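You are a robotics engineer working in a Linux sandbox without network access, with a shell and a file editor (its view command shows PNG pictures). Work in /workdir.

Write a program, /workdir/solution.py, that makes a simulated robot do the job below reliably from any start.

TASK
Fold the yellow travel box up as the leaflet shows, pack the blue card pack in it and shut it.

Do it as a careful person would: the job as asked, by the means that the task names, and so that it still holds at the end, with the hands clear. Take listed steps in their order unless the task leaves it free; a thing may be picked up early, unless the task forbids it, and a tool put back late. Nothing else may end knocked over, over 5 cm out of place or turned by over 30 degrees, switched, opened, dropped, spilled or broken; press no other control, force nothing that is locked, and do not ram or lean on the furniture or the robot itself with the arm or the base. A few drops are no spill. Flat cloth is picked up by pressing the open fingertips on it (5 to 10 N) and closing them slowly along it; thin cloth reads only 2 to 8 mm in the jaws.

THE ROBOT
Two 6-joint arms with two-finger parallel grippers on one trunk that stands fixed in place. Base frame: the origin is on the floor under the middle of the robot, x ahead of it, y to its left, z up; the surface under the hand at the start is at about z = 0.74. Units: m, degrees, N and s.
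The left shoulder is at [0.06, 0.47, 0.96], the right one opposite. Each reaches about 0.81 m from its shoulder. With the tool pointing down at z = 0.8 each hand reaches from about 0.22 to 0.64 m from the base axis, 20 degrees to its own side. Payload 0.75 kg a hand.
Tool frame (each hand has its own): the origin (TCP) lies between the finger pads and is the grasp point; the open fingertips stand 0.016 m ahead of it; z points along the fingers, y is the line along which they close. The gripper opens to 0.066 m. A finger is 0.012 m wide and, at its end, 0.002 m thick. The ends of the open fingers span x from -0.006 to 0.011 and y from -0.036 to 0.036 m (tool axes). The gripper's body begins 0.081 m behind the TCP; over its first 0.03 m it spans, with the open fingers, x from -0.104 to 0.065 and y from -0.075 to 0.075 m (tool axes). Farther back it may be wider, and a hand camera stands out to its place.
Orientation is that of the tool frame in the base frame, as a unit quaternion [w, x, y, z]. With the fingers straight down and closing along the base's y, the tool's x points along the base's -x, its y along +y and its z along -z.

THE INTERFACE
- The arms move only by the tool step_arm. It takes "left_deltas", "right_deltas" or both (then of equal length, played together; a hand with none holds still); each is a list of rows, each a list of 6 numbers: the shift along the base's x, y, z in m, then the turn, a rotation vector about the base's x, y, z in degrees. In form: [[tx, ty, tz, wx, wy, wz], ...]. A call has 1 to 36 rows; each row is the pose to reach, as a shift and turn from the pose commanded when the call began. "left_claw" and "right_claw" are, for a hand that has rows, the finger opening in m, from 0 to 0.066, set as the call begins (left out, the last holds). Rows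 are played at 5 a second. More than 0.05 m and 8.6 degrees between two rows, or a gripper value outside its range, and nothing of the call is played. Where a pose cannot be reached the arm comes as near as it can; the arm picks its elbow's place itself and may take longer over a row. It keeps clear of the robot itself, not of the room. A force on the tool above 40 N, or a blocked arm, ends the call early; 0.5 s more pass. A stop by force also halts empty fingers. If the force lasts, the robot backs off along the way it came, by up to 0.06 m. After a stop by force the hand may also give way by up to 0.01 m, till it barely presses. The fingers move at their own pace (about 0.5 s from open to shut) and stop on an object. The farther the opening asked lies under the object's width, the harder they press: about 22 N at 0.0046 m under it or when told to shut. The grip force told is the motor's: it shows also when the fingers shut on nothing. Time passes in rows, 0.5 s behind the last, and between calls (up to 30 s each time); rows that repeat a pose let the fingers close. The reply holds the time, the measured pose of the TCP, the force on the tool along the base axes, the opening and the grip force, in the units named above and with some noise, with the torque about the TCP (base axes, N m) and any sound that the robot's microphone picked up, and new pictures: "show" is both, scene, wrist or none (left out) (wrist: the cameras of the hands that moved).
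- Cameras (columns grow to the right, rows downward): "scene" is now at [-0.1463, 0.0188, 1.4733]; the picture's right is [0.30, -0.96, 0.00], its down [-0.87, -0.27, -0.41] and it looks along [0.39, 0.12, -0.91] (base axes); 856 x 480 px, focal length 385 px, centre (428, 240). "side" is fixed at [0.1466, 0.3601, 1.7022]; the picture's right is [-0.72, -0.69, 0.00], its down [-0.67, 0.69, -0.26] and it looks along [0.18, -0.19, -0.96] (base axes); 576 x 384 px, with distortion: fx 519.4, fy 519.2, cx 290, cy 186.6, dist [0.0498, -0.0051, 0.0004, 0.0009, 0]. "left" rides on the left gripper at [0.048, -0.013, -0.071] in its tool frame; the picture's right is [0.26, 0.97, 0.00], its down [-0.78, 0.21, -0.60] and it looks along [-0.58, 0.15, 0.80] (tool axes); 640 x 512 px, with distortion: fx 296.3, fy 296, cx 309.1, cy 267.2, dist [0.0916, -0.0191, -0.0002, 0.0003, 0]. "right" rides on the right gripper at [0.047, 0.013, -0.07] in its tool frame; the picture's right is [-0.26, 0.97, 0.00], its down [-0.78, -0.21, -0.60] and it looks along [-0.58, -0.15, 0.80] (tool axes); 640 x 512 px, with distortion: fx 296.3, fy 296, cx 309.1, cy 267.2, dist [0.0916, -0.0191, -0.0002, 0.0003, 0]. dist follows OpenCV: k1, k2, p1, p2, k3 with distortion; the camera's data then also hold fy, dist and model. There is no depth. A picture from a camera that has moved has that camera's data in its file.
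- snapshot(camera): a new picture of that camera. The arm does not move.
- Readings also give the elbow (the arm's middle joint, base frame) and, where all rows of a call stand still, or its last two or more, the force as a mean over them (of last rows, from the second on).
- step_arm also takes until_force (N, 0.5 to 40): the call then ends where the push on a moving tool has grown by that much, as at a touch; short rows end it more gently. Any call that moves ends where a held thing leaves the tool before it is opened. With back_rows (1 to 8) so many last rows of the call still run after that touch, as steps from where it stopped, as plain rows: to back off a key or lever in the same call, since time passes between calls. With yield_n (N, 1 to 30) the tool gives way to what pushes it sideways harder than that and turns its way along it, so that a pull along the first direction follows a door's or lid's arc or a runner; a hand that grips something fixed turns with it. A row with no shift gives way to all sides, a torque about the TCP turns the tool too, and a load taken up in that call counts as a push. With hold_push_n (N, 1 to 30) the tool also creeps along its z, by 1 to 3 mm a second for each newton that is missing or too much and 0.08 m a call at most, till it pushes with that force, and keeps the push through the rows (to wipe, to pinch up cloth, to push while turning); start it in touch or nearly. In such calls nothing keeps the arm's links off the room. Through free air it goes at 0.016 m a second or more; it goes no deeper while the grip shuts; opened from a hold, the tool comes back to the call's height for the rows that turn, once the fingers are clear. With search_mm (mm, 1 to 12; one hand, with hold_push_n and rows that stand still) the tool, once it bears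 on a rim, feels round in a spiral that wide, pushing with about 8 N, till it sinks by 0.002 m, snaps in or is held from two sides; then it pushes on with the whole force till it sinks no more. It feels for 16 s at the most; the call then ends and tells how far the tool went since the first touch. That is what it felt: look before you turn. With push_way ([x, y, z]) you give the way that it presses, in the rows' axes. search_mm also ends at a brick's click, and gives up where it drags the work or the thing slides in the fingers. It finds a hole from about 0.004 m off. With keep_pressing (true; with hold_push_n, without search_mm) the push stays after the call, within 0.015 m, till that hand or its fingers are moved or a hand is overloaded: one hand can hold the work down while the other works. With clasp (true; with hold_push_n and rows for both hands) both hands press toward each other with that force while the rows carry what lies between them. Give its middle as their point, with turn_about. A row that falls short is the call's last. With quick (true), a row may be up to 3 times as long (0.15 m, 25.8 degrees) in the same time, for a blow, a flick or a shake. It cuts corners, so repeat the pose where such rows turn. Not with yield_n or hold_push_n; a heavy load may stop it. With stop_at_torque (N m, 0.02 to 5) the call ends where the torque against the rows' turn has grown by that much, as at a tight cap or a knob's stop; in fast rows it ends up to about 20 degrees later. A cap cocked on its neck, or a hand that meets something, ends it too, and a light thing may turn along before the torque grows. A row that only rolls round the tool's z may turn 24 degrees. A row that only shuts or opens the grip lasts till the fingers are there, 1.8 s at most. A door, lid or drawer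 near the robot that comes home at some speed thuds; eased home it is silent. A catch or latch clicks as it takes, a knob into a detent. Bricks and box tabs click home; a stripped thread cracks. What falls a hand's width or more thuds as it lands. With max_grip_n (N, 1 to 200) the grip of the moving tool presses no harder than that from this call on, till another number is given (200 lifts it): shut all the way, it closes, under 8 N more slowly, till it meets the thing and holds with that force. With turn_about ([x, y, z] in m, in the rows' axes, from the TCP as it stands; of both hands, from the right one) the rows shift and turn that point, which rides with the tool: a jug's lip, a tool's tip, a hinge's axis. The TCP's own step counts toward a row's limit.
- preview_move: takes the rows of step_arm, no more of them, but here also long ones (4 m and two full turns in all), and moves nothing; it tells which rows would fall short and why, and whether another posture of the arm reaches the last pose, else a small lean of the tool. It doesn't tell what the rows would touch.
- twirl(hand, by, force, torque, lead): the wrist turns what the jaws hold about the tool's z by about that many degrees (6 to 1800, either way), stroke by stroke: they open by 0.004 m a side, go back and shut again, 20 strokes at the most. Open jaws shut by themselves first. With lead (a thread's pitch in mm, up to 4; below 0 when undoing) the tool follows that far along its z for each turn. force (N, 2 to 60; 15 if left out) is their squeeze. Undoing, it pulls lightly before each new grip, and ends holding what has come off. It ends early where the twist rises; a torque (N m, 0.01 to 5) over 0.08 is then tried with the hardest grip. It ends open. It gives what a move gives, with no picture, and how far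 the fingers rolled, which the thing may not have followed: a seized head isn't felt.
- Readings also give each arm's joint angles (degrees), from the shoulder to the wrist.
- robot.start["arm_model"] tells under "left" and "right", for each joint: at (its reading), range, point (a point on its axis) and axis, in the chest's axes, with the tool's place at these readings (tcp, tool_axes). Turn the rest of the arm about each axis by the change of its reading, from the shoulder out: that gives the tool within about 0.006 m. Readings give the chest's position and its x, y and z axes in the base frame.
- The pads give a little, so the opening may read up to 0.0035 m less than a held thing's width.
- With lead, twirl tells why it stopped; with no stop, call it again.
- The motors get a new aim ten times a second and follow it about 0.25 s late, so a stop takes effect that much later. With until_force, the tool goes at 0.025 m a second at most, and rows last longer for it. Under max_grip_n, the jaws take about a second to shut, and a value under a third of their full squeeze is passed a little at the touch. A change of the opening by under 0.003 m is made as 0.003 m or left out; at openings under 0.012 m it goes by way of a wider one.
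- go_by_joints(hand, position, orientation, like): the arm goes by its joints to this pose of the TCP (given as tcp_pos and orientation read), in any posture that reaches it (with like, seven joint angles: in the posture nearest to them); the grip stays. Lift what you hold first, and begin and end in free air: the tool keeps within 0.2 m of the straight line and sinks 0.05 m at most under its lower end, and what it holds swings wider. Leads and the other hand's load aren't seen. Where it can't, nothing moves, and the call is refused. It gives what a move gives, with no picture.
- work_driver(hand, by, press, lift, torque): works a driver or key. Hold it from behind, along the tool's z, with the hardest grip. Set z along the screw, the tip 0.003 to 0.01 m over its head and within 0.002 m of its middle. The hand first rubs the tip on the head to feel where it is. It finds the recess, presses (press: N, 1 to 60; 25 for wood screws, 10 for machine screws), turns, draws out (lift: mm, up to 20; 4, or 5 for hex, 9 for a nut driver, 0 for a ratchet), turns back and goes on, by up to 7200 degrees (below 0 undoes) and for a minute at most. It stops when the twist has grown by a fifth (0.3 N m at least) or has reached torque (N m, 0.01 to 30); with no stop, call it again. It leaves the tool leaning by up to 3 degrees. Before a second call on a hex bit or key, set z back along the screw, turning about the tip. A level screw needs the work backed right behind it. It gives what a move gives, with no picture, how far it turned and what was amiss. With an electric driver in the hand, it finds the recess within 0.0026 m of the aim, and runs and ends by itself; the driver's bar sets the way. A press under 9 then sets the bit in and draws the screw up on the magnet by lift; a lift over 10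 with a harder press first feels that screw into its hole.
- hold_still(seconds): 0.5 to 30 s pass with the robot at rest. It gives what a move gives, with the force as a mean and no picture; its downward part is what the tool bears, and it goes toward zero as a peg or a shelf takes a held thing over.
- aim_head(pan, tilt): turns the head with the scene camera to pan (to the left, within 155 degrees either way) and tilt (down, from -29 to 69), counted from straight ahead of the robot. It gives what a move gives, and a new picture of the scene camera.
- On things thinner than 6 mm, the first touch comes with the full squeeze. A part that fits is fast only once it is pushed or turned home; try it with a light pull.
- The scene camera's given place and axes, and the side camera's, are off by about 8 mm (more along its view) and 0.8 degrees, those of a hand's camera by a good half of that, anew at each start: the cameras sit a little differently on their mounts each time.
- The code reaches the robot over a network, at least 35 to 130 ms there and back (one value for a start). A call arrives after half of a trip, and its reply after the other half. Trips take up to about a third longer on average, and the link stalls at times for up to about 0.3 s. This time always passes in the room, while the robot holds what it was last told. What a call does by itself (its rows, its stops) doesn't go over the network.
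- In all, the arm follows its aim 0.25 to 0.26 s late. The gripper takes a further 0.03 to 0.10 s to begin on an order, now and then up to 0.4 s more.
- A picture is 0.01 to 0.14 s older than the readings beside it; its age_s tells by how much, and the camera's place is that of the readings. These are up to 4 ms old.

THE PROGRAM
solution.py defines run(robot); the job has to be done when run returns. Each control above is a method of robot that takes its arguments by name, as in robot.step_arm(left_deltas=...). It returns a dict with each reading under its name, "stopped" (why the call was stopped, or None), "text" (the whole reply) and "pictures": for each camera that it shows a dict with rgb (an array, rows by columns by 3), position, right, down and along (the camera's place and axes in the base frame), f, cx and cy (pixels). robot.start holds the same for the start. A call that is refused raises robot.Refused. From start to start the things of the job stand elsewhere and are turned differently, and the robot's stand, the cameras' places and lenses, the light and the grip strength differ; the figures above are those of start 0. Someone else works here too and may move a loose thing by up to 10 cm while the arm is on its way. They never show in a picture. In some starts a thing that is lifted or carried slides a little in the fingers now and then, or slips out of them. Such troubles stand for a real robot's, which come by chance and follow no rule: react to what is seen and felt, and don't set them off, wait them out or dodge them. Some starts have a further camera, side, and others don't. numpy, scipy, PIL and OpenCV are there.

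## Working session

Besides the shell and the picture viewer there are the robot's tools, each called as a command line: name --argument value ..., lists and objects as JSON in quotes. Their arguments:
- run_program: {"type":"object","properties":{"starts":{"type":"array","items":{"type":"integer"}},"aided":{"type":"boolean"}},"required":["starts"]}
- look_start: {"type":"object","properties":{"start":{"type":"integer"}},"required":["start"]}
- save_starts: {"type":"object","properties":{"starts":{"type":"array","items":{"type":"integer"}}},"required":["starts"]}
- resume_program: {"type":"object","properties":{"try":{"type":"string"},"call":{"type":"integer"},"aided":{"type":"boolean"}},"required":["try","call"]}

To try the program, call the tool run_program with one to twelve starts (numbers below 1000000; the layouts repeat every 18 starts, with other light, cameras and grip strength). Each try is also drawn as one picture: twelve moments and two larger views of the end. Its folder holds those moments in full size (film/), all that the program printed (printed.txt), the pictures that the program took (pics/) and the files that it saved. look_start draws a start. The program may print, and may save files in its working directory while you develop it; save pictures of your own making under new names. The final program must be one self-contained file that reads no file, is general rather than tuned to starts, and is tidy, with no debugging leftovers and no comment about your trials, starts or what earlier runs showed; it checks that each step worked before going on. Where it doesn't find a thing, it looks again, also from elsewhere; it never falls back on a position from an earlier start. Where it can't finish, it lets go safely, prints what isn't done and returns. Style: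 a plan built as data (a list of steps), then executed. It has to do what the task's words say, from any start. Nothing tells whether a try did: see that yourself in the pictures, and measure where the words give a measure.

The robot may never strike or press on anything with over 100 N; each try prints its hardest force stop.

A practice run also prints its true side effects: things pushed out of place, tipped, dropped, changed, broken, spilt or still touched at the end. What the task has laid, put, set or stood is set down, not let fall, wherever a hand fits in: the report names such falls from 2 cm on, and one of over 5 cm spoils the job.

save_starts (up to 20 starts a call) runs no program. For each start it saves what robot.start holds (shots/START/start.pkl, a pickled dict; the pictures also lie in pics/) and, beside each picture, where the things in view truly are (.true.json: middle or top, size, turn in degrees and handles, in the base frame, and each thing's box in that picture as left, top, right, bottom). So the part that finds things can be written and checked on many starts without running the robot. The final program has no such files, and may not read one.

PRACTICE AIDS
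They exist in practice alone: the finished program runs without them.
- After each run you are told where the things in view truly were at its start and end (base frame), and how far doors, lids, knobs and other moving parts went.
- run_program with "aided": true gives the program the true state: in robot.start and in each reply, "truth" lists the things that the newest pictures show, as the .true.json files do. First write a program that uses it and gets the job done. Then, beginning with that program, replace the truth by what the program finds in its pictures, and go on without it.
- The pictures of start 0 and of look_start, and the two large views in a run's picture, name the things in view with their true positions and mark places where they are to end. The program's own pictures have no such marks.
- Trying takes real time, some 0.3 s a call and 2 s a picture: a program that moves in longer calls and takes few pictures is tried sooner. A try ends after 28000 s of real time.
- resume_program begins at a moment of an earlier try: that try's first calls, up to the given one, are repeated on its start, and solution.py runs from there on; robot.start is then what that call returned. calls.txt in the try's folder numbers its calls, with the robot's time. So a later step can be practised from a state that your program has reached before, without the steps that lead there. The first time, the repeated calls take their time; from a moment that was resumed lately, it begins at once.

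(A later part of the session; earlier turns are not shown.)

```bash
cd /workdir && cat src/50_job.py
```

```text
# ---------------------------------------------------------------- the job

NEAR_SPOT = np.array([0.335, 0.06])
WORK_SPOT = np.array([0.4, 0.03])
PACK_SPOT = np.array([0.36, -0.25])


def grid(us, vs):
    return list(product(us, vs))


@dataclass
class Flap:
    """A flap to be lifted by an edge. The tables go by its crease's angle."""
    crease: str
    edge: tuple
    out: float
    way: float
    slide: float
    torque: float
    lean: dict
    back: dict
    squeeze: dict
    width: float = WIDE_OPEN

    def stop(self, angle, flip, lean=None, shift=(0, 0, 0), back=None):
        """The hand's pose and push with the edge swung up by an angle."""
        def table(values):
            return np.interp(angle, list(values), list(values.values()))

        panel, out = PANELS[self.crease], bearing(self.out)
        swing = about(panel.pivot, panel.axis * angle * DEG)
        edge = np.array([*self.edge, 0]) * MM
        lean = (table(self.lean) if lean is None else lean) * DEG
        along, inside = -np.sin(lean) * out - np.cos(lean) * Z, swing.R @ Z
        outward = unit(np.cross(along, swing.R @ np.cross(Z, out)))
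        face = along - 0.09 * outward
        face = unit(face - max(0, face @ inside) * inside)
        tip = swing(edge + shift) + (table(self.back) if back is None else back) * MM * face
        tip[2] = max(tip[2], -1 * MM)
        lever = np.linalg.norm(np.cross(panel.axis, edge - panel.pivot))
        push = self.torque / lever * min(1, 0.25 + angle / 16) * Z - table(self.squeeze) * out
        return hand_at(tip, pointing(along, flip * outward), flip, self.width), swing.R @ push


@dataclass
class Sweep:
    """A panel to be led round by the closed fingers. Spots (mm) and tilts (heading, lean, toward) go from flat to bent."""
    crease: str
    angle: float
    force: float
    spots: list
    tilts: list
    holds: list
    dwell: float = 15
    rest: float = 0.6

    def between(self, values, degrees):
        return np.array([np.interp(degrees, np.linspace(0, self.angle, len(values)), each) for each in np.transpose(values)])

    def spot(self, degrees):
        return np.array([*self.between(self.spots, degrees), 0]) * MM

    def stop(self, belief, degrees, side, variant, push):
        """The pose in which the fingers just touch the panel at an angle, and their push."""
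        heading, lean, toward = self.between(self.tilts, degrees) + variant
        poses = fold(belief.frame(), belief.angles() | {self.crease: degrees * DEG})
        pose = hand_at(poses[self.crease](self.spot(degrees)), belief.frame().R @ attitude(heading * side, lean, toward * side))
        normal, depth = poses[self.crease].R[:, 2], 0
        for name in (name for name in moved_by(self.crease) if poses[name].R[:, 2] @ normal > 0.7):
            local = (poses[name].inverse() @ pose)(CLOSED_FINGERS)
            depth = local[BLANK.label(local) == NAMES.index(name), 2].max(initial=depth)
        return Pose(pose.p - (depth + CARD / 2) * normal, pose.R), push * normal


@dataclass
class Twist:
    """A panel to be pinched at a spot (mm) and led through some sets of angles, the last of which it is to rest at."""
    panel: str
    spot: tuple
    slants: tuple
    path: list
    push: tuple
    holds: list
    dwell: float = 15

    def stops(self, belief, grip, first, last, push=0):
        """The hand's poses from one set of angles to another."""
        angles = [belief.angles() | {name: angle * DEG for name, angle in each.items()} for each in (first, last)]
        count = 2 + int(max(abs(angles[1][name] - angles[0][name]) for name in CREASES) / (12 * DEG))
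        return [(fold(belief.frame(), {name: np.interp(share, (0, 1), [each[name] for each in angles]) for name in CREASES})[self.panel] @ grip,
                 push * belief.frame().R @ self.push) for share in np.linspace(0, 1, count)]


class Folder(Bench):
    def survey(self):
        for hand in HANDS:
            self.jump(hand, parking(hand))
        self.take(self.robot.aim_head(pan=5, tilt=55))
        view = self.picture("scene")
        score, x, y, yaw = find_blank(self.belief, view)
        self.belief.place(x, y, yaw, 20 * MM, 2 * DEG)
        self.belief.fit(view, self.belief.box_edges)
        self.pack = find_pack(self.belief, view)[1]
        self.leaflet = find_leaflet(self.belief, view)

    def calibrate_roughly(self):
        for hand in HANDS:
            side, frame = SIDE[hand], self.belief.frame()
            spots = [hand_at(frame.p + [0.03, side * away, 0.15], attitude(-20 * side, lean, 100 * side))
                     for away, lean in ((0.05, 10), (0.1, 20), (0.15, 30), (0.2, 35))]
            room = Room(self.surroundings(), self.body(other(hand)))
            self.travel(hand, self.choose(hand, [(k * MM, [spot], spot) for k, spot in enumerate(spots)], WIDE_OPEN, room),
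                        WIDE_OPEN, show="wrist")
            view = self.picture(hand)
            self.belief.fit(view, self.belief.finger_edges)
            self.belief.fit(view, self.belief.box_edges)
            self.park(hand)
        view = self.picture("scene")
        self.pack = find_pack(self.belief, view)[1]
        self.leaflet = find_leaflet(self.belief, view)

    def calibrate(self):
        for hand in HANDS:
            side = SIDE[hand]
            for point, R in (((-10, 130, 70), attitude(-90 * side, 25, 80 * side)), ((40, 120, 60), attitude(0, 35, 80 * side)),
                             ((0, 130, 70), attitude(-170 * side, 10, 90 * side))):
                self.travel(hand, self.belief.frame() @ hand_at(np.array(point) * [1, side, 1] * MM, R), WIDE_OPEN, show="wrist")
                self.look(hand, 0)

    def clear_pack(self):
        hand = "right"
        for _ in range(3):
            if self.pack.p[1] < PACK_SPOT[1] + 0.02:
                return
            R = attitude(30, 10, -90)
            self.travel(hand, hand_at(self.pack.p + 0.09 * Z, R), WIDE_OPEN, show="wrist")
            self.pack = find_pack(self.belief, self.picture(hand))[1]
            start, end = (hand_at([*place[:2], TABLE_Z + 24 * MM], R) for place in (self.pack.p, PACK_SPOT))
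            self.move({hand: [raised(start, 0.03), raised(start, 6 * MM)]}, grip={hand: 0})
            pull = 2 * unit(end.p - start.p) - 6 * Z
            self.move({hand: [(start, -6 * Z), (start, pull), (end, pull), (end, -4 * Z)]}, speed=0.06)
            self.move({hand: [raised(end, 0.01), raised(end, 0.07)]})
            self.move({hand: [raised(end, 0.09)]}, grip={hand: WIDE_OPEN}, pause=2, show="wrist")
            self.pack = find_pack(self.belief, self.picture(hand))[1]

    def drag_box(self, spot):
        spots = [(0, 150), (0, 115), (140, 95)][:3 if self.belief.angle("back")[0] < 5 else 2]
        length = (self.belief.poses()["tuck"]([0.255, 0, 0]) - self.belief.frame().p) @ self.belief.frame().R[:, 0]
        x = min(spot[0], self.leaflet[np.abs(self.leaflet[:, 1] - spot[1]) < 0.12, 0].min(initial=1) - length - 0.02)
        for _ in range(3):
            frame = self.belief.frame()
            goal = Pose([x, spot[1], frame.p[2]])
            shift, turned = frame.gap(goal)
            if shift < 15 * MM and turned < 5 * DEG:
                return
            self.let_go()
            frames, grips = [frame.toward(goal, share) for share in (0, 0.5, 1)], {}
            clouds = [self.surroundings()] + [box_cloud(each, self.belief.angles()) for each in frames]
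            self.park("right")
            for hand in HANDS:
                ways = []
                for (k, (u, v)), (cost, R) in product(enumerate(spots), pressing_attitudes(hand)):
                    grip = hand_at(np.array([u, v * SIDE[hand], 1]) * MM, R)
                    ways.append((cost + k * 2 * MM, [each @ grip for each in frames], grip))
                grips[hand] = self.choose(hand, ways, 0, Room(*clouds))
                clouds += self.sweep(hand, [raised(frame @ grips[hand], 0.04)] + [each @ grips[hand] for each in frames], 0)
                self.travel(hand, raised(frame @ grips[hand], 0.04), 0, show="wrist")
                self.look(hand)
            frame = self.belief.frame()
            frames = [frame.toward(goal, share) for share in np.linspace(0, 1, 5)]
            self.move({hand: [raised(frame @ grip, 5 * MM), (frame @ grip, -6 * Z)] for hand, grip in grips.items()}, speed=0.04)
            paths = {}
            for hand, grip in grips.items():
                pull = 2 * unit((goal @ grip).p - (frame @ grip).p) - 6 * Z
                paths[hand] = [(each @ grip, pull) for each in frames] + [(goal @ grip, -6 * Z)]
            self.move(paths, speed=0.05, spin=15)
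            ends = [self.tool(hand)(TIP_Z * Z + TIP_X * X) for hand in HANDS]
            self.move({hand: [raised(self.aim(hand), 4 * MM), raised(self.aim(hand), 0.07)] for hand in HANDS}, show="wrist")
            self.belief.place(*goal.p[:2], 0, 10 * MM, 4 * DEG)
            for hand in HANDS:
                self.look(hand, 0)

    def plan_lift(self, hand, flap, angles, holds, leans=()):
        """Picks the way round for the hand, and has the other hand hold the box clear of its path."""
        frame, ways = self.belief.frame(), []
        for flip in (1, -1):
            stops = [flap.stop(0, flip, lean) for lean in leans] + [flap.stop(angle, flip) for angle in angles]
            poses = [frame @ pose for pose, _ in stops]
            ways.append((0.2 * (poses[0].R[:, 0] @ (frame(np.mean(holds, 0) @ [X, Y] * MM) - poses[0].p) < 0) * 0.02, poses, (flip, poses)))
        flip, poses = self.choose(hand, ways, flap.width, Room(self.surroundings(), self.box(but=moved_by(flap.crease))))
        self.hold(other(hand), holds, (flap.edge, flap.out) if leans else None, self.sweep(hand, poses, flap.width),
                  *[self.box({flap.crease: angle}) for angle in angles])
        return flip

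    def swing_up(self, hand, flap, flip, first, last, dwell):
        """Swings a flap up from one angle to another, holds it there a while and lets it spring back."""
        for a, b in zip((first, 30, 90), (30, 90, last)):
            if a < min(b, last):
                self.move({hand: [self.on_box(*flap.stop(each, flip)) for each in np.linspace(max(a, first), min(b, last), 7)]}, speed=0.03, spin=20)
        self.take(self.robot.hold_still(seconds=dwell))
        self.note(flap.crease)
        self.belief.expect(flap.crease, 0.5 * last, 4 + 0.05 * last)
        self.move({hand: [self.on_box(flap.stop(each, flip)[0]) for each in np.linspace(last, max(5, 0.5 * last - 12), 6)]}, speed=0.06)
        self.move({hand: [drawn_back(self.aim(hand), 0.04)]}, show="wrist")
        self.look(hand)
        self.note("rest %.0f" % self.belief.angle(flap.crease)[0])

    def raise_flap(self, hand, flap, angle, holds, dwell):
        """Reaches under a flap that already stands off the table, and swings it up."""
        first = max(4, self.belief.angle(flap.crease)[0] - 10)
        flip = self.plan_lift(hand, flap, np.linspace(first, angle, 6), holds)
        outside = flap.stop(first, flip, shift=16 * MM * bearing(flap.out))[0]
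        self.travel(hand, self.belief.frame() @ raised(outside, 20 * MM), flap.width, show="wrist")
        self.look(hand)
        self.move({hand: [self.on_box(outside), self.on_box(flap.stop(first, flip)[0])]}, speed=0.04)
        self.swing_up(hand, flap, flip, first, angle, dwell)

    def scoop(self, hand, flap, angle, holds):
        """Works a fingertip under the edge of a flat flap and bends it up a little."""
        flip = self.plan_lift(hand, flap, np.linspace(0, angle, 4), holds, leans=[5])
        out = bearing(flap.out)
        along = np.cross(Z, out) * np.sign(flap.slide)
        start = -abs(flap.slide)

        def stop(lean, way, away, height, push=0, down=0, drag=0):
            pose = flap.stop(0, flip, lean, (way * along + away * out + (height - 1) * Z) * MM, 0)[0]
            return self.on_box(pose, drag * along - push * out - down * Z)

        def felt(lean):
            tip = [TIP_X, flip * flap.width / 2, TIP_Z]
            miss = self.belief.frame().R.T @ (self.tool(hand)(tip) - stop(lean, 0, 0, 0)[0](tip)) / MM
            return miss @ along, miss @ out, miss[2]

        self.travel(hand, stop(5, start, 10, 25)[0], flap.width, show="wrist")
        self.look(hand)
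        self.move({hand: [stop(5, start, 6, 8)]})
        self.move({hand: [stop(5, start, 5, 0, 0, 4), stop(5, start, 0, 0, 6.5, 4)]}, speed=0.02)
        way, away, table = felt(5)
        self.move({hand: [stop(5, way, away, table, 4, 1), stop(5, way, away, table + 4, 4, -0.5)]}, speed=0.008)
        self.move({hand: [stop(5, way, away + 1, table + 3), stop(5, way, away + 7, table + 4)]}, speed=0.012)
        self.move({hand: [stop(10, start, away + 5, table, 0, 4), stop(10, start, away, table, 6, 4)]}, speed=0.02)
        lean = flap.lean[0]
        self.move({hand: [stop(12, start * 0.8, away, table, 5, 3, 4), stop(lean, 0, away - 4, table, 5, 2, 4)]},
                  speed=0.015, spin=15, show="wrist")
        self.belief.expect(flap.crease, 4, 4)
        self.look(hand)
        self.note("wedged %.1f %.1f %.1f" % felt(lean))
        self.swing_up(hand, flap, flip, 8, angle, 2)

    def sweep_round(self, hand, sweep, extra=0):
        """Leads a panel round its crease with the closed fingers on its outer face, holds it there and lets it go."""
        name, angle, now = sweep.crease, sweep.angle + extra, self.belief.angle(sweep.crease)[0]
        margin = 10 * MM / np.linalg.norm(np.cross(PANELS[name].axis, sweep.spot(0) - PANELS[name].pivot)) / DEG

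        def stops(a, b, variant, push=0):
            angles = np.linspace(a, b, 2 + int(abs(b - a) / 10))
            return [sweep.stop(self.belief, each, SIDE[hand], variant, push) for each in angles]

        ways = []
        for variant in product((0, -20, 20), (0, -6, 6), (0, -12, 12)):
            poses = [pose for pose, _ in stops(now - margin, angle, variant)][::-2][::-1]
            ways.append((np.abs(variant) @ [0.1, 0.3, 0.2] * MM, poses, (variant, poses)))
        variant, poses = self.choose(hand, ways, 0, Room(self.surroundings(), self.box(but=moved_by(name))), 3 * MM, True)
        self.hold(other(hand), sweep.holds, None, self.sweep(hand, poses, 0),
                  *[self.box({name: each}) for each in np.linspace(now, angle, 6)])
        self.travel(hand, drawn_back(stops(now - margin, now, variant)[0][0], 0.06), 0, show="wrist")
        self.look(hand)
        self.move({hand: stops(now - margin, now, variant)[:1]})
        self.move({hand: stops(now, angle, variant, sweep.force)}, speed=0.05)
        self.take(self.robot.hold_still(seconds=sweep.dwell))
        self.note(name)
        self.belief.expect(name, sweep.rest * angle, 6)
        self.move({hand: stops(angle, (sweep.rest - 0.05) * angle - margin, variant)}, speed=0.06)
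        self.move({hand: [drawn_back(self.aim(hand), 0.06)]}, show="wrist")
        self.look(hand)
        self.note(name + " %.0f±%.0f" % self.belief.angle(name))

    def twist(self, hand, twist):
        """Pinches a panel from its side, bends it by the wrist, holds it there and lets it go."""
        side, ways = SIDE[hand], []
        self.active = hand
        bent, rest = twist.path[-2:]
        for (k, slant), flip in product(enumerate(twist.slants), (1, -1)):
            grip = hand_at(np.array([twist.spot[0], twist.spot[1] * side, 0]) * MM, pointing(bearing(-side * (90 + slant)), flip * Z))
            poses = [pose for a, b in zip([{}] + twist.path, twist.path[:-1]) for pose, _ in twist.stops(self.belief, grip, a, b)]
            ways.append((k * MM, [drawn_back(poses[0], 0.07)] + poses, (grip, poses)))
        grip, poses = self.choose(hand, ways, 0.04, Room(self.surroundings(), self.box(but=moved_by("lid"))))
        if twist.holds:
            self.hold(other(hand), twist.holds, None, self.sweep(hand, poses, 0.04), *[self.box(each) for each in twist.path])
        else:
            self.let_go()
            self.park(other(hand))
        self.travel(hand, drawn_back(poses[0], 0.075), 0.05, show="wrist")
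        self.look(hand)
        self.move({hand: twist.stops(self.belief, grip, {}, {})[:1]}, speed=0.06)
        self.move({hand: [self.aim(hand)]}, grip={hand: 0}, pause=4)
        self.note("pinched")
        self.move({hand: [stop for a, b in zip([{}] + twist.path, twist.path[:-1]) for stop in twist.stops(self.belief, grip, a, b, 1)]}, speed=0.05)
        self.take(self.robot.hold_still(seconds=twist.dwell))
        self.note("bent")
        self.move({hand: twist.stops(self.belief, grip, bent, rest, 0.5)}, speed=0.05)
        self.note("back")
        self.move({hand: [self.aim(hand)]}, grip={hand: 0.04}, pause=3)
        for name, angle in rest.items():
            self.belief.expect(name, angle, 6)
        self.move({hand: [drawn_back(self.aim(hand), 0.075)]}, show="wrist")
        self.look(hand)
        self.note("rest")

    def roll_wall(self, hand, holds):
        """Rolls a side wall's inner panel over the ears with one finger, and squeezes it home against the other."""
        side = SIDE[hand]
        self.active = hand

        def stop(v, w, lean, width, *push):
            R = turn(-12 * DEG * Y) @ attitude(0, lean, 90 * side)
            return self.on_box(hand_at(np.array([-32, v * side, w]) * MM, R, -side, width * MM), (0, push[0] * side, push[1]))

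        def rising():
            first = np.clip(self.belief.angle(hand + " outer")[0] - 6, 16, 65)
            rows = [(90.6 + 97.4 * np.cos(a), 97.4 * np.sin(a) - 17, 30, 50, -1.2 * np.sin(a), 1.2 * np.cos(a))
                    for a in np.linspace(first, 80, 6) * DEG]
            return [(rows[0][0] + 14, *rows[0][1:4], 0, 0)] + rows + ROLL_OVER

        poses = [stop(*row)[0] for row in rising() + FOLD_DOWN]
        self.hold(other(hand), holds, ((-32, 90 * side), 90), self.sweep(hand, poses, 0.05))
        self.travel(hand, drawn_back(poses[0], 0.06), 0.05, show="wrist")
        self.look(hand)
        self.move({hand: [stop(*rising()[0])]})
        self.move({hand: [stop(*row) for row in rising()]}, speed=0.04)
        self.note("level")
        self.ck("level")
        for before, row in zip(ROLL_OVER[-1:] + FOLD_DOWN, FOLD_DOWN):
            self.move({hand: [stop(*row)]}, speed=0.03, spin=15, grip={hand: before[3] * MM}, pause=1)
        self.move({hand: [self.aim(hand)]}, grip={hand: 0}, pause=7, max_grip_n=8)
        self.note("shut")
        self.let_go()
        self.clicks = 0
        for grip, push in ((8, 10), (200, 15), (200, 22), (200, 28), (200, 32)):
            self.move({hand: [self.aim(hand)]}, grip={hand: 0}, pause=6, max_grip_n=grip)
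            self.note("grip %d" % grip)
            if self.clicks >= 2:
                break
            self.move({hand: [stop(*FOLD_DOWN[-1][:4], 0, -push)]}, speed=0.02, pause=2)
            self.note("push %d" % push)
            if self.clicks >= 2:
                break
        self.move({hand: [stop(*FOLD_DOWN[-1][:4], 0, -3)]}, speed=0.02)
        self.move({hand: [self.aim(hand)]}, grip={hand: 0.03}, pause=3, max_grip_n=200)
        self.note("opened")
        self.move({hand: [drawn_back(self.aim(hand), 0.075)]}, show="wrist")
        for name in ("outer", "top", "inner", "front ear", "back ear"):
            self.belief.expect(f"{hand} {name}", 90, 2)
        self.look(hand)
        self.note("done")

    def seat_wall(self, hand):
        """Presses a rolled wall's top down."""
        spot = np.array([-5, 86.5 * SIDE[hand], 48]) * MM
        ways = [(cost, [self.belief.frame() @ hand_at(spot, R)], hand_at(spot, R)) for cost, R in pressing_attitudes(hand)
                if abs(R[0, 1]) > 0.9 and abs(R[1, 2]) < 0.1]
        pose = self.choose(hand, ways, 0, Room(self.surroundings(), self.box(), arm=[self.body(other(hand))]))
        self.travel(hand, self.belief.frame() @ raised(pose, 0.04), 0, show="wrist")
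        self.look(hand)
        self.move({hand: [self.on_box(raised(pose, 6 * MM))]})
        self.move({hand: [self.on_box(pose, -9 * Z)]}, speed=0.02, pause=2)
        self.move({hand: [self.on_box(raised(pose, 2 * MM)), self.on_box(raised(pose, 0.04))]}, show="wrist")
        self.look(hand)

    def load_pack(self):
        hand = self.active = "right"
        self.let_go()
        self.park(other(hand))
        self.travel(hand, hand_at(self.pack.p + 0.1 * Z, attitude(0, 8, 180)), WIDE_OPEN, show="wrist")
        self.pack = find_pack(self.belief, self.picture(hand))[1]
        goal, ways = Pose([-4 * MM, 0, CARD / 2]), []
        for heading, lean in product((0, 180), (8, 13, 18, 21)):
            grip = hand_at(np.array([-12, 0, 6]) * MM, attitude(heading, lean, 180))
            ways.append((lean * 0.2 * MM, [self.pack @ grip, self.belief.frame() @ goal @ grip], grip))
        grip = self.choose(hand, ways, WIDE_OPEN, Room(self.box(), self.leaflet, ROBOT_PLATE), 3 * MM)
        self.travel(hand, raised(self.pack @ grip, 0.05), WIDE_OPEN, show="wrist")
        self.pack = find_pack(self.belief, self.picture(hand))[1]
        self.move({hand: [self.pack @ grip]}, speed=0.06)
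        self.move({hand: [self.aim(hand)]}, grip={hand: 0}, pause=5)
        self.note("gripped")
        self.pack, self.carrying = None, True
        self.move({hand: [raised(self.aim(hand), 0.015)]}, speed=0.05)
        self.note("lifted")
        beside = Pose([0, -0.15, 0])
        self.move({hand: [self.on_box(raised(beside @ grip, 0.015)), self.on_box(raised(beside @ grip, 0.062)),
                          self.on_box(raised(goal @ grip, 0.062)), self.on_box(raised(goal @ grip, 0.012))]}, show="wrist")
        self.look(hand)
        self.note("over")
        self.carrying = False
        self.move({hand: [self.on_box(goal @ grip, -3 * Z)]}, speed=0.03)
        self.move({hand: [self.aim(hand)]}, grip={hand: WIDE_OPEN}, pause=3)
        self.note("set")
        self.move({hand: [drawn_back(self.aim(hand), 0.08)]}, show="wrist")
        self.look(hand)

    def squeeze_wing(self, hand, holds, gap=21):
        """Slides the open fingers over the lid's edge, so that one tips the wing in, and squeezes the wing toward the lid."""
        side, ways = SIDE[hand], []
        self.active = hand

        def stop(way, v, ahead, push=0):
            slant, flip = way
            lid = self.belief.poses()["lid"]
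            grip = hand_at(np.array([175, v * side, ahead]) * MM, pointing(bearing(-side * (90 + slant)), flip * Z))
            return lid @ grip, lid.R @ (-side * push * Y)

        path = [(118, 4), (100, 5, 0.5), (90, 11, 2), (80, 13, 3.5), (62, 13, 3), (46, 13, 1)]
        for way in product((15, 5, 25), (1, -1)):
            poses = [stop(way, *row)[0] for row in [(170, 4)] + path]
            ways.append((abs(way[0] - 15) * 0.1 * MM, poses, (way, poses)))
        way, poses = self.choose(hand, ways, 0.05, Room(self.surroundings(), self.box(but=moved_by("lid"))))
        self.hold(other(hand), holds, None, self.sweep(hand, poses, 0.05), self.box({hand + " wing": 150}))
        self.travel(hand, poses[0], 0.032, show="wrist")
        self.look(hand)
        self.move({hand: [stop(way, *path[0])]})
        for part in (path[:3], path[3:5], path[5:]):
            self.move({hand: [stop(way, *row) for row in part]}, speed=0.03)
            self.note("in %d" % part[-1][0])
        self.move({hand: [stop(way, 46, gap / 2)]}, grip={hand: gap * MM}, pause=3)
        self.take(self.robot.hold_still(seconds=15))
        self.note("squeezed")
        self.move({hand: [stop(way, 46, 20)]}, grip={hand: 0.056}, speed=0.03, pause=1)
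        self.belief.expect(hand + " wing", 86, 6)
        self.move({hand: [stop(way, 150, 20)]}, show="wrist")
        self.look(hand)
        self.note("wing %.0f" % self.belief.angle(hand + " wing")[0])

    def tuck_in(self, hand):
        """With the other hand behind the box, one finger leads the tuck flap in behind the front wall and the other presses the lid shut."""
        back, side, width = other(hand), SIDE[hand], 0.056
        self.active = hand
        self.let_go()

        def stop(way, lid, tuck, force=0, shift=(0, 0, 0)):
            flip, R = way
            panel = fold(Pose(), {"back": 90 * DEG, "lid": lid * DEG, "tuck": tuck * DEG})["tuck"]
            return self.on_box(hand_at(panel([0.2417, 0, -CARD / 2]) + np.array(shift) * MM, R, flip, width), force * panel.R[:, 2] - 1.2 * Z * (force > 0))

        lid, tuck = self.belief.angle("lid")[0], self.belief.angle("tuck")[0]
        path = [(lid, tuck, 0, (-3, 0, 14)), (lid, tuck, 0), (lid + 5, tuck + 15, 1.5), (50, 82, 4), (58, 98, 6), (62, 110, 6), (66, 110, 6), (71, 110, 6)]
        ways = []
        for flip, aside in product((1, -1), (20, 10, 30)):
            R = turn(-side * aside * DEG * X) @ attitude(flip * 90, 10, 180)
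            poses = [stop((flip, R), *row)[0] for row in path]
            ways.append((abs(aside - 20) * 0.1 * MM, poses, ((flip, R), poses)))
        way, poses = self.choose(hand, ways, width, Room(self.surroundings(), self.box()))
        ways = []
        for heading, lean, toward, v in product(range(-180, 180, 45), (35, 45, 55), (50, 65, 80), (25, 40)):
            pose = hand_at(np.array([60.5, -v * side, 36]) * MM, attitude(heading, lean, -toward * side))
            ways.append((v * 0.1 * MM, [self.belief.frame() @ pose], pose))
        brace = self.choose(back, ways, 0, Room(self.surroundings(), self.box(), arm=self.sweep(hand, poses, width)))
        self.park(hand)
        self.travel(back, self.belief.frame() @ Pose(brace.p + [0.015, 0, 0.015], brace.R), 0, show="wrist")
        self.look(back)
        self.move({back: [self.on_box(brace)]}, speed=0.04)
        self.travel(hand, raised(poses[0], 0.03), width, show="wrist")
        self.look(hand)
        for part in (path[:2], path[2:4], path[4:6], path[6:7], path[7:]):
            stops = [stop(way, *row) for row in part]
            self.move({hand: stops, back: [(self.on_box(brace)[0], -push * [1, 1, 0]) for _, push in stops]}, speed=0.03)
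            self.note("at %s" % (part[-1][:2],))
        self.move({hand: [stop(way, 71, 110, 0, (-16, 0, 0))], back: [self.on_box(brace)]}, speed=0.03)
        self.note("off")
        self.move({hand: [(stop(way, 71, 110, 0, (-18, 0, -15))[0], -5 * Z)]}, speed=0.02, pause=3)
        self.note("down")
        self.take(self.robot.hold_still(seconds=10))
        self.move({hand: [raised(self.aim(hand), 0.004), raised(self.aim(hand), 0.07)]}, show="wrist")
        self.belief.expect("lid", 88, 4)
        self.belief.expect("tuck", 92, 4)
        self.look(hand)
        self.note("up")

    def note(self, tag):
        pass


WING = Flap("left wing", (165, 120.5), 90, 90, 22, 0.08, lean={0: 35}, back={0: 5, 15: 8}, squeeze={10: 3, 30: 1.5})
BACK = Flap("back", (165, 120.5), 90, 0, 22, 0.19, lean={0: 40, 15: 45}, back={0: 12, 30: 15, 70: 18}, squeeze={15: 1.5, 60: 0})
FRONT = Flap("front", (-102, 40), 180, 180, 22, 0.19, lean={0: 28, 40: 25}, back={0: 5, 15: 7, 80: 11},
             squeeze={5: 3, 25: 1.5, 50: 0})


BACK_OVER = Sweep("back", 158, 2, [(180, 70), (180, 70), (130, 68)], [(160, 58, 105), (160, 55, 72), (168, 50, 66)],
                  grid((-30, 0), (-115, -130, -160)), rest=0.57)


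def lid_back(angle):
    return Twist("lid", (122, 64), (35, 25, 45), [{"back": 92, "lid": 0}, {"back": 92, "lid": -angle}, {"back": 91, "lid": -0.55 * angle}],
                 (-4, 0, 0), grid((-35, -20, -5), (45, 25, 0, -25, -45)), 5)


FLOOR_FRONT = grid((-35, -20), (60, 45, -45, -60))
TUCK = Twist("tuck", (236, 60), (28, 22), [{"tuck": 92}, {"tuck": 48}], (0, 0, 0), FLOOR_FRONT, 1)


LID_DOWN = Twist("tuck", (236, 60), (28, 22, 35), [{"lid": 62}, {"lid": 35}], (0, 0, -4), [], 10)


def wing(hand):
    return Twist(hand + " wing", (175, 103), (42, 45, 38), [{hand + " wing": 85}, {hand + " wing": 45}], (0, 0, 0), FLOOR_FRONT, 5)


def ear(hand, wall):
    side, way = SIDE[hand], {"front": -1, "back": 1}[wall]
    tilts = {"front": [(-25, 46, 104), (0, 48, 108), (20, 45, 85)], "back": [(-50, 45, 78), (-40, 45, 90), (5, 47, 110)]}[wall]
    return Sweep(f"{hand} {wall} ear", 148, 1.2, [(way * u, side * v) for u, v in ((64, 130), (74, 129), (68, 129))], tilts,
                 grid((-30, -15, 0, 15), -side * np.array([-20, 0, 25, 45, 65])))


def side_flap(hand):
    side = SIDE[hand]
    return Flap(hand + " outer", (-8, 187.5 * side), 90 * side, 90, -16 * side, 0.13, lean={0: 30, 75: 30, 115: 45},
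                back={0: 6, 35: 9, 80: 14, 115: 20}, squeeze={10: 3, 30: 2, 60: 0}, width=0.056)


# The inner fingertip's way in rolling a side wall over: v, w (mm), lean, opening (mm), push along v and w (N).
ROLL_OVER = [(92, 82, 30, 50, -2.5, 0), (73, 79, 30, 50, -2.5, -1.5), (61, 68, 30, 50, -1.5, -2.5), (57, 59, 30, 50, 0, -3)]
FOLD_DOWN = [(54, 49, 22, 42, 0, -3), (55, 39, 13, 38, 0, -3), (60, 29, 9, 32, 0, -2.5), (67, 22, 6, 25, 0, -2), (76, 18, 3, 16, 0, -1), (85, 17, 0, 6, 0, 0)]
```

```bash
cd /workdir && cat src/38_room.py src/40_motion.py src/45_bench.py
```

```text
# ---------------------------------------------------------------- keeping clear
# Bodies are clouds of points on their surfaces.

SPACING = 9 * MM
AMPLE = 25 * MM


def surface(corners, spacing=SPACING):
    """Points all over a convex body."""
    points = []
    for a, b, c in corners[ConvexHull(corners).simplices]:
        count = int(np.linalg.norm([b - a, c - a, c - b], axis=1).max() / (0.7 * spacing)) + 1
        i, j = np.triu_indices(count + 1)
        points.append(a + (np.outer(j - i, b - a) + np.outer(i, c - a)) / count)
    points = np.vstack(points)
    return np.vstack([corners, points[np.unique(np.round(points / spacing), axis=0, return_index=True)[1]]])


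@lru_cache
def gripper_cloud(width, tips=True):
    cloud = np.vstack([surface(part) for part in gripper_parts(width)])
    return cloud if tips else cloud[cloud[:, 2] < -25 * MM]


def arm_cloud(kinematics, q, width, tips=True):
    """The hand and the forearm."""
    tool, axes, points = kinematics.forward(q)
    along = unit(points[4] - points[3])
    ring = np.array([turn(k * 30 * DEG * along) @ axes[4] for k in range(12)]) * 36 * MM
    forearm = points[4] + np.arange(-0.25, 0.04, 0.014)[:, None, None] * along + ring
    return np.vstack([tool(gripper_cloud(round(width, 2), tips)), forearm.reshape(-1, 3)])


PANEL_CLOUDS = {name: surface(np.vstack([np.c_[panel.outline, np.full(len(panel.outline), height)]
                                         for height in (-CARD / 2, CARD / 2)]), 5 * MM) for name, panel in PANELS.items()}
CLOSED_FINGERS = np.vstack([surface(part, 3 * MM) for part in gripper_parts(0)[0:4:2]])
ROBOT_PLATE = surface(block((130, 182), (-450, 450), (802, 840)))


def box_cloud(frame, angles, but=()):
    """Those parts of the box that stand off the table."""
    cloud = np.vstack([pose(PANEL_CLOUDS[name]) for name, pose in fold(frame, angles).items() if name not in but])
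    return cloud[cloud[:, 2] > frame.p[2] + 8 * MM]


class Room:
    """Things to keep clear of, the table included. The other arm gets a wider berth."""

    def __init__(self, *clouds, arm=()):
        self.trees = [(cKDTree(np.vstack(each)), berth) for each, berth in ((clouds, 0), (arm, 7 * MM)) if len(each)]

    def clearance(self, cloud):
        return min(AMPLE, cloud[:, 2].min() - TABLE_Z + 5 * MM,
                   *(tree.query(cloud, distance_upper_bound=AMPLE + berth)[0].min() - berth for tree, berth in self.trees))


# ---------------------------------------------------------------- moving

POINT_DOWN = np.diag([-1.0, 1, -1])


class Arm:
    """Keeps one arm's commanded joints, and leads them by their friction and sag."""
    FRICTION = np.array([0.3, 0.18, 0.25, 0.17, 0.15, 0.3]) * DEG
    FRICTION_PER_NM = np.array([0, 0.08, 0.06, 0, 0, 0]) * DEG
    SAG_PER_NM = np.array([0, 0.176, 0.155, 0.75, 0.5, 0]) * DEG
    GIVE_PER_NM = np.array([0.72, 0.22, 0.26, 1.1, 1.1, 0]) * DEG

    def __init__(self, start, hand):
        self.hand, self.kinematics = hand, Kinematics(start, hand)
        self.read(start)
        self.anchor()

    def read(self, reply):
        w, *xyz = reply[self.hand + "_orientation"]
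        pose = Pose(reply[self.hand + "_tcp_pos"], Rotation.from_quat([*xyz, w]).as_matrix())
        rough = np.array(reply[self.hand + "_joint angles"])[Kinematics.JOINTS] * DEG
        self.joints = self.kinematics.solve(pose, rough)[0]
        self.width = reply[self.hand + "_grip_width"]
        self.force = np.array(reply[self.hand + "_contact_force"])

    def anchor(self):
        """Takes the measured pose as the commanded one."""
        self.aim, self.command = self.joints, self.kinematics.pose(self.joints)
        self.lead, self.strain, self.push = np.zeros(6), np.zeros(6), np.zeros(3)

    def halted(self):
        """The robot has stopped the arm and holds it where it is."""
        self.command = self.kinematics.pose(self.joints - self.SAG_PER_NM * self.kinematics.gravity(self.joints))

    def commands(self, path):
        """The poses to command so that the joints pass through the given angles, pushing with the given forces."""
        poses = []
        for q, push in path:
            tool, axes, points = self.kinematics.forward(q)
            torque, weight = np.cross(axes, tool(TIP_Z * Z) - points) @ push, self.kinematics.gravity(q)
            strain = self.GIVE_PER_NM * torque
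            self.lead = np.clip(self.lead + (q + strain - self.aim - self.strain) / (0.15 * DEG), -1, 1)
            self.aim, self.strain, self.push = q, strain, push
            friction = self.FRICTION + self.FRICTION_PER_NM * np.abs(weight - torque)
            poses.append(self.kinematics.pose(q + strain - self.SAG_PER_NM * weight + friction * self.lead))
        return poses


def row_marks(spans):
    """For legs that take so many seconds: each row's leg, and how far along it the row lies."""
    times = np.r_[0, np.cumsum(np.maximum(spans, 1e-3))]
    marks = np.interp(np.linspace(0, times[-1], int(np.ceil(5 * times[-1])) + 1)[1:], times, range(len(times)))
    legs = np.minimum(marks.astype(int), len(spans) - 1)
    return list(zip(legs, marks - legs))


class Rig:
    """The robot, moved in true places of the base frame."""

    def __init__(self, robot):
        self.robot, self.carrying, self.clicks = robot, False, 0
        self.arms = {hand: Arm(robot.start, hand) for hand in HANDS}
        self.belief = Belief({hand: arm.kinematics for hand, arm in self.arms.items()})

    def take(self, reply):
        for arm in self.arms.values():
            arm.read(reply)
        self.reply = reply
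        self.clicks += str(reply.get("heard")).count("click")

    def tool(self, hand):
        """Where the hand is."""
        return self.belief.tool(hand, self.arms[hand].joints)

    def aim(self, hand):
        """Where the hand was last sent."""
        return self.belief.tool(hand, self.arms[hand].aim)

    def view(self, camera, reply=None):
        reply = reply or self.robot.snapshot(camera=camera)
        return View(camera, reply["pictures"][camera], {hand: arm.joints for hand, arm in self.arms.items()},
                    {hand: arm.width for hand, arm in self.arms.items()})

    def jump(self, hand, pose):
        """Goes by the joints to a pose as read, after which the commanded pose is known exactly."""
        arm = self.arms[hand]
        *xyz, w = Rotation.from_matrix(pose.R).as_quat()
        self.take(self.robot.go_by_joints(hand=hand, position=pose.p.tolist(), orientation=[float(v) for v in (w, *xyz)]))
        arm.anchor()
        arm.command = pose

    def joints(self, hand):
        """The true angles that the joints were last sent to."""
        return self.arms[hand].aim + self.belief.x[Belief.OFFSETS[hand]]

    def move(self, paths, speed=0.1, spin=30, **options):
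        """Takes each hand, in step, through its list of poses, each with the force to push there if any."""
        count = max(len(path) for path in paths.values())
        legs, pushes = {}, {}
        for hand, path in paths.items():
            stops = [(self.aim(hand), self.arms[hand].push), *path, *[path[-1]] * (count - len(path))]
            legs[hand] = [stop[0] if isinstance(stop, tuple) else stop for stop in stops]
            pushes[hand] = np.array([stop[1] if isinstance(stop, tuple) else np.zeros(3) for stop in stops], float)
        spans = [[max(*(legs[hand][k].gap(legs[hand][k + 1]) / np.array([speed, spin * DEG])),
                      np.linalg.norm(pushes[hand][k + 1] - pushes[hand][k]) / 12) for k in range(count)]
                 for hand in paths]
        rows = {hand: [] for hand in paths}
        for hand, leg in legs.items():
            q = self.joints(hand)
            for k, share in row_marks(np.max(spans, 0)):
                q, miss = self.arms[hand].kinematics.solve(leg[k].toward(leg[k + 1], share), q)
                if miss > 4 * MM:
                    raise Failed(f"the {hand} hand cannot reach {leg[k + 1].p.round(3)}")
                rows[hand].append((q, pushes[hand][k] + share * (pushes[hand][k + 1] - pushes[hand][k])))
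        self.follow(rows, **options)

    def swing(self, hand, route, **options):
        """Takes a free hand through closely spaced joint angles."""
        poses = [self.arms[hand].kinematics.pose(q) for q in route]
        spans = [max(*(a.gap(b) / np.array([0.18, 36 * DEG])), np.abs(step).max() / (45 * DEG))
                 for a, b, step in zip(poses, poses[1:], np.diff(route, axis=0))]
        rows = [(route[k] + share * (route[k + 1] - route[k]), np.zeros(3)) for k, share in row_marks(spans)]
        self.follow({hand: rows}, **options)

    def follow(self, rows, grip=None, pause=0, **options):
        commands = {}
        for hand, path in rows.items():
            path = [(q - self.belief.x[Belief.OFFSETS[hand]], push) for q, push in path + path[-1:] * pause]
            commands[hand] = [self.arms[hand].command] + self.arms[hand].commands(path)
        steps = np.array([[a.gap(b) for a, b in zip(poses, poses[1:])] for poses in commands.values()])
        parts = (steps / [0.048, 8.3 * DEG]).max(axis=(0, 2)).astype(int) + 1
        commands = {hand: [a.toward(b, (k + 1) / count) for a, b, count in zip(poses, poses[1:], parts) for k in range(count)]
                    for hand, poses in commands.items()}
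        options |= {hand + "_claw": float(width) for hand, width in (grip or {}).items()}
        done, total = 0, parts.sum()
        while done < total:
            call = {name: value for name, value in options.items() if name != "show" or done + 36 >= total}
            for hand, poses in commands.items():
                arm, part = self.arms[hand], poses[done:done + 36]
                call[hand + "_deltas"] = [[*(pose.p - arm.command.p).tolist(),
                                           *(rotvec(pose.R @ arm.command.R.T) / DEG).tolist()] for pose in part]
                arm.command = part[-1]
            self.take(self.robot.step_arm(**call))
            trouble = self.reply["stopped"] or next((key for key in self.reply if "out of reach" in key), None)
            if trouble and "left the tool" in trouble and not self.carrying:
                for hand in commands:
                    self.arms[hand].halted()
                done += max(0, int(re.search(r"\d+", trouble).group()) - 2)
            elif trouble:
                for hand in commands:
                    self.arms[hand].anchor()
                raise Failed(f"a move was cut short: {trouble}")
            else:
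                done += 36


def hand_at(point, R, finger=0, width=0):
    """The tool's pose that puts a fingertip (finger +1 or -1; 0: between both) at a point."""
    return Pose(np.asarray(point) - R @ [TIP_X, finger * width / 2, TIP_Z], R)


def pointing(along, closing):
    """The tool's axes for fingers that point one way and close along another."""
    along = unit(along)
    across = unit(np.cross(closing, along))
    return np.array([across, np.cross(along, across), along]).T


def attitude(heading, lean=0, toward=0):
    """Fingers down, turned by `heading`; then the wrist leans by `lean` toward the bearing `toward` (degrees)."""
    return turn(lean * DEG * np.array([-np.sin(toward * DEG), np.cos(toward * DEG), 0])) @ turn(heading * DEG * Z) @ POINT_DOWN


def raised(pose, height):
    return Pose(pose.p + height * Z, pose.R)


def drawn_back(pose, length):
    return Pose(pose.p - length * pose.R[:, 2], pose.R)


def other(hand):
    return HANDS[1 - HANDS.index(hand)]


# ---------------------------------------------------------------- working at the table

def parking(hand):
    return Pose([0.3, 0.36 * SIDE[hand], 0.96], attitude(-30 * SIDE[hand]))


def pressing_attitudes(hand):
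    """Ways to stand a hand on its fingertips, each with a cost."""
    side = SIDE[hand]
    leans = [(0, 0)] + list(product((15, 23, 32, 45), (55, 90, 115, 135, 160)))
    return [(lean * 0.08 * MM + abs(heading + 45) * 0.01 * MM, attitude(heading * side, lean, toward * side))
            for (lean, toward), heading in product(leans, range(-180, 180, 45))]


class Bench(Rig):
    """The robot with what it knows of the things on the table."""

    def __init__(self, robot):
        super().__init__(robot)
        self.pack, self.leaflet, self.holder, self.held = None, np.zeros((0, 3)), None, None

    def body(self, hand):
        return arm_cloud(self.arms[hand].kinematics, self.joints(hand), self.arms[hand].width)

    def crowds(self, hand, cloud, margin=AMPLE):
        return cKDTree(self.body(hand)).query(cloud, distance_upper_bound=margin)[0].min() < margin

    def surroundings(self):
        heights = np.arange(0, 0.25, SPACING)[:, None, None]
        leaflet = (self.leaflet + heights * [0.15, 0, 1]).reshape(-1, 3)
        return np.vstack([ROBOT_PLATE, leaflet] + ([self.pack(surface(PACK))] if self.pack else []))

    def box(self, changes=None, but=()):
        """The box's cloud, with some creases at other angles (degrees) than now."""
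        angles = self.belief.angles() | {name: angle * DEG for name, angle in (changes or {}).items()}
        return box_cloud(self.belief.frame(), angles, but)

    def track(self, hand, poses):
        """The joint angles along a list of poses, and the least ease on the way."""
        kinematics = self.arms[hand].kinematics
        q, miss = kinematics.posture(poses[0])
        route = [q]
        for pose in poses[1:]:
            q, more = kinematics.solve(pose, q)
            route, miss = route + [q], max(miss, more)
        return route, min(map(kinematics.ease, route)) if miss < 0.5 * MM else -1

    def choose(self, hand, ways, width, room, least=6 * MM, tips=False):
        """Of ways (cost, poses, result), the result of the one that is best in reach and in the clear."""
        best, choice = -np.inf, None
        for cost, poses, result in sorted(ways, key=lambda way: way[0]):
            if AMPLE - cost <= best:
                break
            clear = min(room.clearance(pose(gripper_cloud(round(width, 2), tips))) for pose in poses)
            if clear < least or clear - cost <= best:
                continue
            route, ease = self.track(hand, poses)
            if ease < 0:
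                continue
            clear = min(room.clearance(arm_cloud(self.arms[hand].kinematics, q, width, tips)) for q in route)
            score = clear - cost - 0.6 * MM * max(0, 15 - ease / DEG)
            if clear >= least and score > best:
                best, choice, self.chosen = score, result, (clear, cost, ease / DEG)
        if choice is None:
            raise Failed(f"the {hand} hand has no room to work")
        return choice

    def grip(self, hand, width, pause=3, **options):
        """Opens or shuts the fingers where the hand is."""
        self.move({hand: [(self.aim(hand), self.arms[hand].push)]}, grip={hand: width}, pause=pause, **options)

    def travel(self, hand, pose, width=None, **options):
        """Takes a free hand to a pose by a clear way, its fingers opened no wider than they must be."""
        arm = self.arms[hand]
        width = arm.width if width is None else width
        narrow = min(width, arm.width)
        room = Room(self.surroundings(), self.box(), self.body(other(hand)))
        start, (goal, miss) = self.joints(hand), arm.kinematics.posture(pose)
        if miss > 2 * MM:
            raise Failed(f"the {hand} hand cannot reach {pose.p.round(3)}")
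        if self.crowds(other(hand), arm_cloud(arm.kinematics, goal, width), 5 * MM):
            raise Failed(f"the {other(hand)} hand is in the way")
        ends = [(arm.kinematics.pose(q).p, room.clearance(arm_cloud(arm.kinematics, q, narrow)) - 2 * MM) for q in (start, goal)]

        def spare(q):
            """The room at some joint angles beyond what is wanted there: less of it near the way's ends."""
            place = arm.kinematics.pose(q).p
            wanted = min(18 * MM, *(clear + 0.15 * np.linalg.norm(place - end) for end, clear in ends))
            return room.clearance(arm_cloud(arm.kinematics, q, narrow)) / max(wanted, 1 * MM)

        def exits(q):
            here = arm.kinematics.pose(q)
            ways = [[], [drawn_back(here, 0.05)], [raised(here, 0.06)], [raised(here, 0.13)]]
            ways += [[first, Pose(first.p + [-0.02, 0.1 * SIDE[hand], 0.03], first.R)] for first in ways[1] + ways[2]]
            ways += [way + [parking(hand)] for way in ways[:4]]
            tracks = [[q] + [arm.kinematics.posture(stop)[0] for stop in way] for way in ways]
            return [track for track in tracks if np.abs(np.diff(track[:2], axis=0)).sum() < 3 or len(track) == 2]

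        def length(stops):
            return (np.abs(np.diff(stops, axis=0)) * [3, 3, 3, 1, 1, 1]).max(1).sum() + 0.05 * len(stops)

        @lru_cache
        def leg(a, b):
            steps = np.linspace(a, b, 2 + int(length([a, b]) / (5 * DEG)))
            return steps, min(map(spare, steps))

        best = (-np.inf, None)
        for stops in sorted((a + b[::-1] for a, b in product(exits(start), exits(goal))), key=length):
            legs = [leg(tuple(a), tuple(b)) for a, b in zip(stops, stops[1:])]
            clear = min(clear for _, clear in legs)
            if clear > best[0]:
                best = (clear, np.vstack([steps for steps, _ in legs]))
            if clear >= 1:
                break
        if best[0] < 0.5:
            raise Failed(f"the {hand} hand has no clear way")
        if width < arm.width - 3 * MM:
            self.grip(hand, width, 1)
        opening = width > narrow + 3 * MM
        self.swing(hand, best[1], **({} if opening else options))
        if opening:
            self.grip(hand, width, 2, **options)

    def sweep(self, hand, poses, width):
        """The clouds of an arm that goes through these poses."""
        return [arm_cloud(self.arms[hand].kinematics, q, width) for q in self.track(hand, poses)[0]]

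    def on_box(self, pose, force=(0, 0, 0)):
        """A stop given in the box's frame."""
        frame = self.belief.frame()
        return frame @ pose, frame.R @ force

    def picture(self, camera):
        fresh = camera in self.reply.get("pictures", {})
        return self.view(camera, self.reply if fresh else None)

    def look(self, camera, slid=2 * MM):
        """Fits the box to a picture, allowing for ever larger slides. Returns the share of its edges found."""
        view, belief = self.picture(camera), self.belief
        before, best = (belief.x, belief.P), (-1,)
        for spread in (slid, slid + 4 * MM, slid + 12 * MM):
            belief.x, belief.P = before[0].copy(), before[1].copy()
            belief.doubt(spread, spread / 0.12)
            agree = belief.fit(view, belief.box_edges)
            if agree.sum() > 1.15 * best[0] + 5 or best[0] < 0:
                best = (agree.sum(), agree.sum() / max(len(agree), 1), belief.x, belief.P)
            if best[1] > 0.8:
                break
        belief.x, belief.P = best[2:]
        self.seen = best[:2]
        return best[1]

    def let_go(self):
        """Lifts the hand that holds the box down."""
        hand, self.holder = self.holder, None
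        if hand:
            here = self.aim(hand)
            self.move({hand: [raised(here, 2 * MM), drawn_back(raised(here, 12 * MM), 15 * MM)]}, speed=0.06)

    def park(self, hand):
        if self.holder == hand:
            self.let_go()
        if self.aim(hand).gap(parking(hand))[0] > 0.03:
            self.travel(hand, parking(hand))

    def hold(self, hand, spots, push, arm, *clouds, force=18):
        """Presses the box down on one of some spots (mm), in line with a push (point, way) and clear of some clouds."""
        def lever(spot):
            return 0 if push is None else abs(np.cross(spot.p - np.array([*push[0], 0]) * MM, bearing(push[1]))[2])

        frame, ways = self.belief.frame(), []
        for (u, v), (cost, R) in product(spots, pressing_attitudes(hand)):
            cost += 0.06 * np.hypot(u, v) * MM * (push is None)
            spot = hand_at(np.array([u, v, 1]) * MM, R)
            stays = self.holder == hand and np.allclose(spot.p, self.held.p) and np.allclose(R, self.held.R)
            ways.append((cost + 0.1 * lever(spot) - 5 * MM * stays, [frame @ spot], (spot, stays)))
        spot, stays = self.choose(hand, ways, 0, Room(self.surroundings(), self.box(), *clouds, arm=arm))
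        if stays:
            return
        self.let_go()
        if self.crowds(other(hand), np.vstack(self.sweep(hand, [frame @ spot, frame @ drawn_back(spot, 30 * MM)], 0))):
            self.park(other(hand))
        self.travel(hand, frame @ drawn_back(spot, 30 * MM), 0, show="wrist")
        self.look(hand)
        self.move({hand: [self.on_box(drawn_back(spot, 5 * MM)), self.on_box(spot, -force * Z)]}, speed=0.04)
        self.holder, self.held = hand, spot
```

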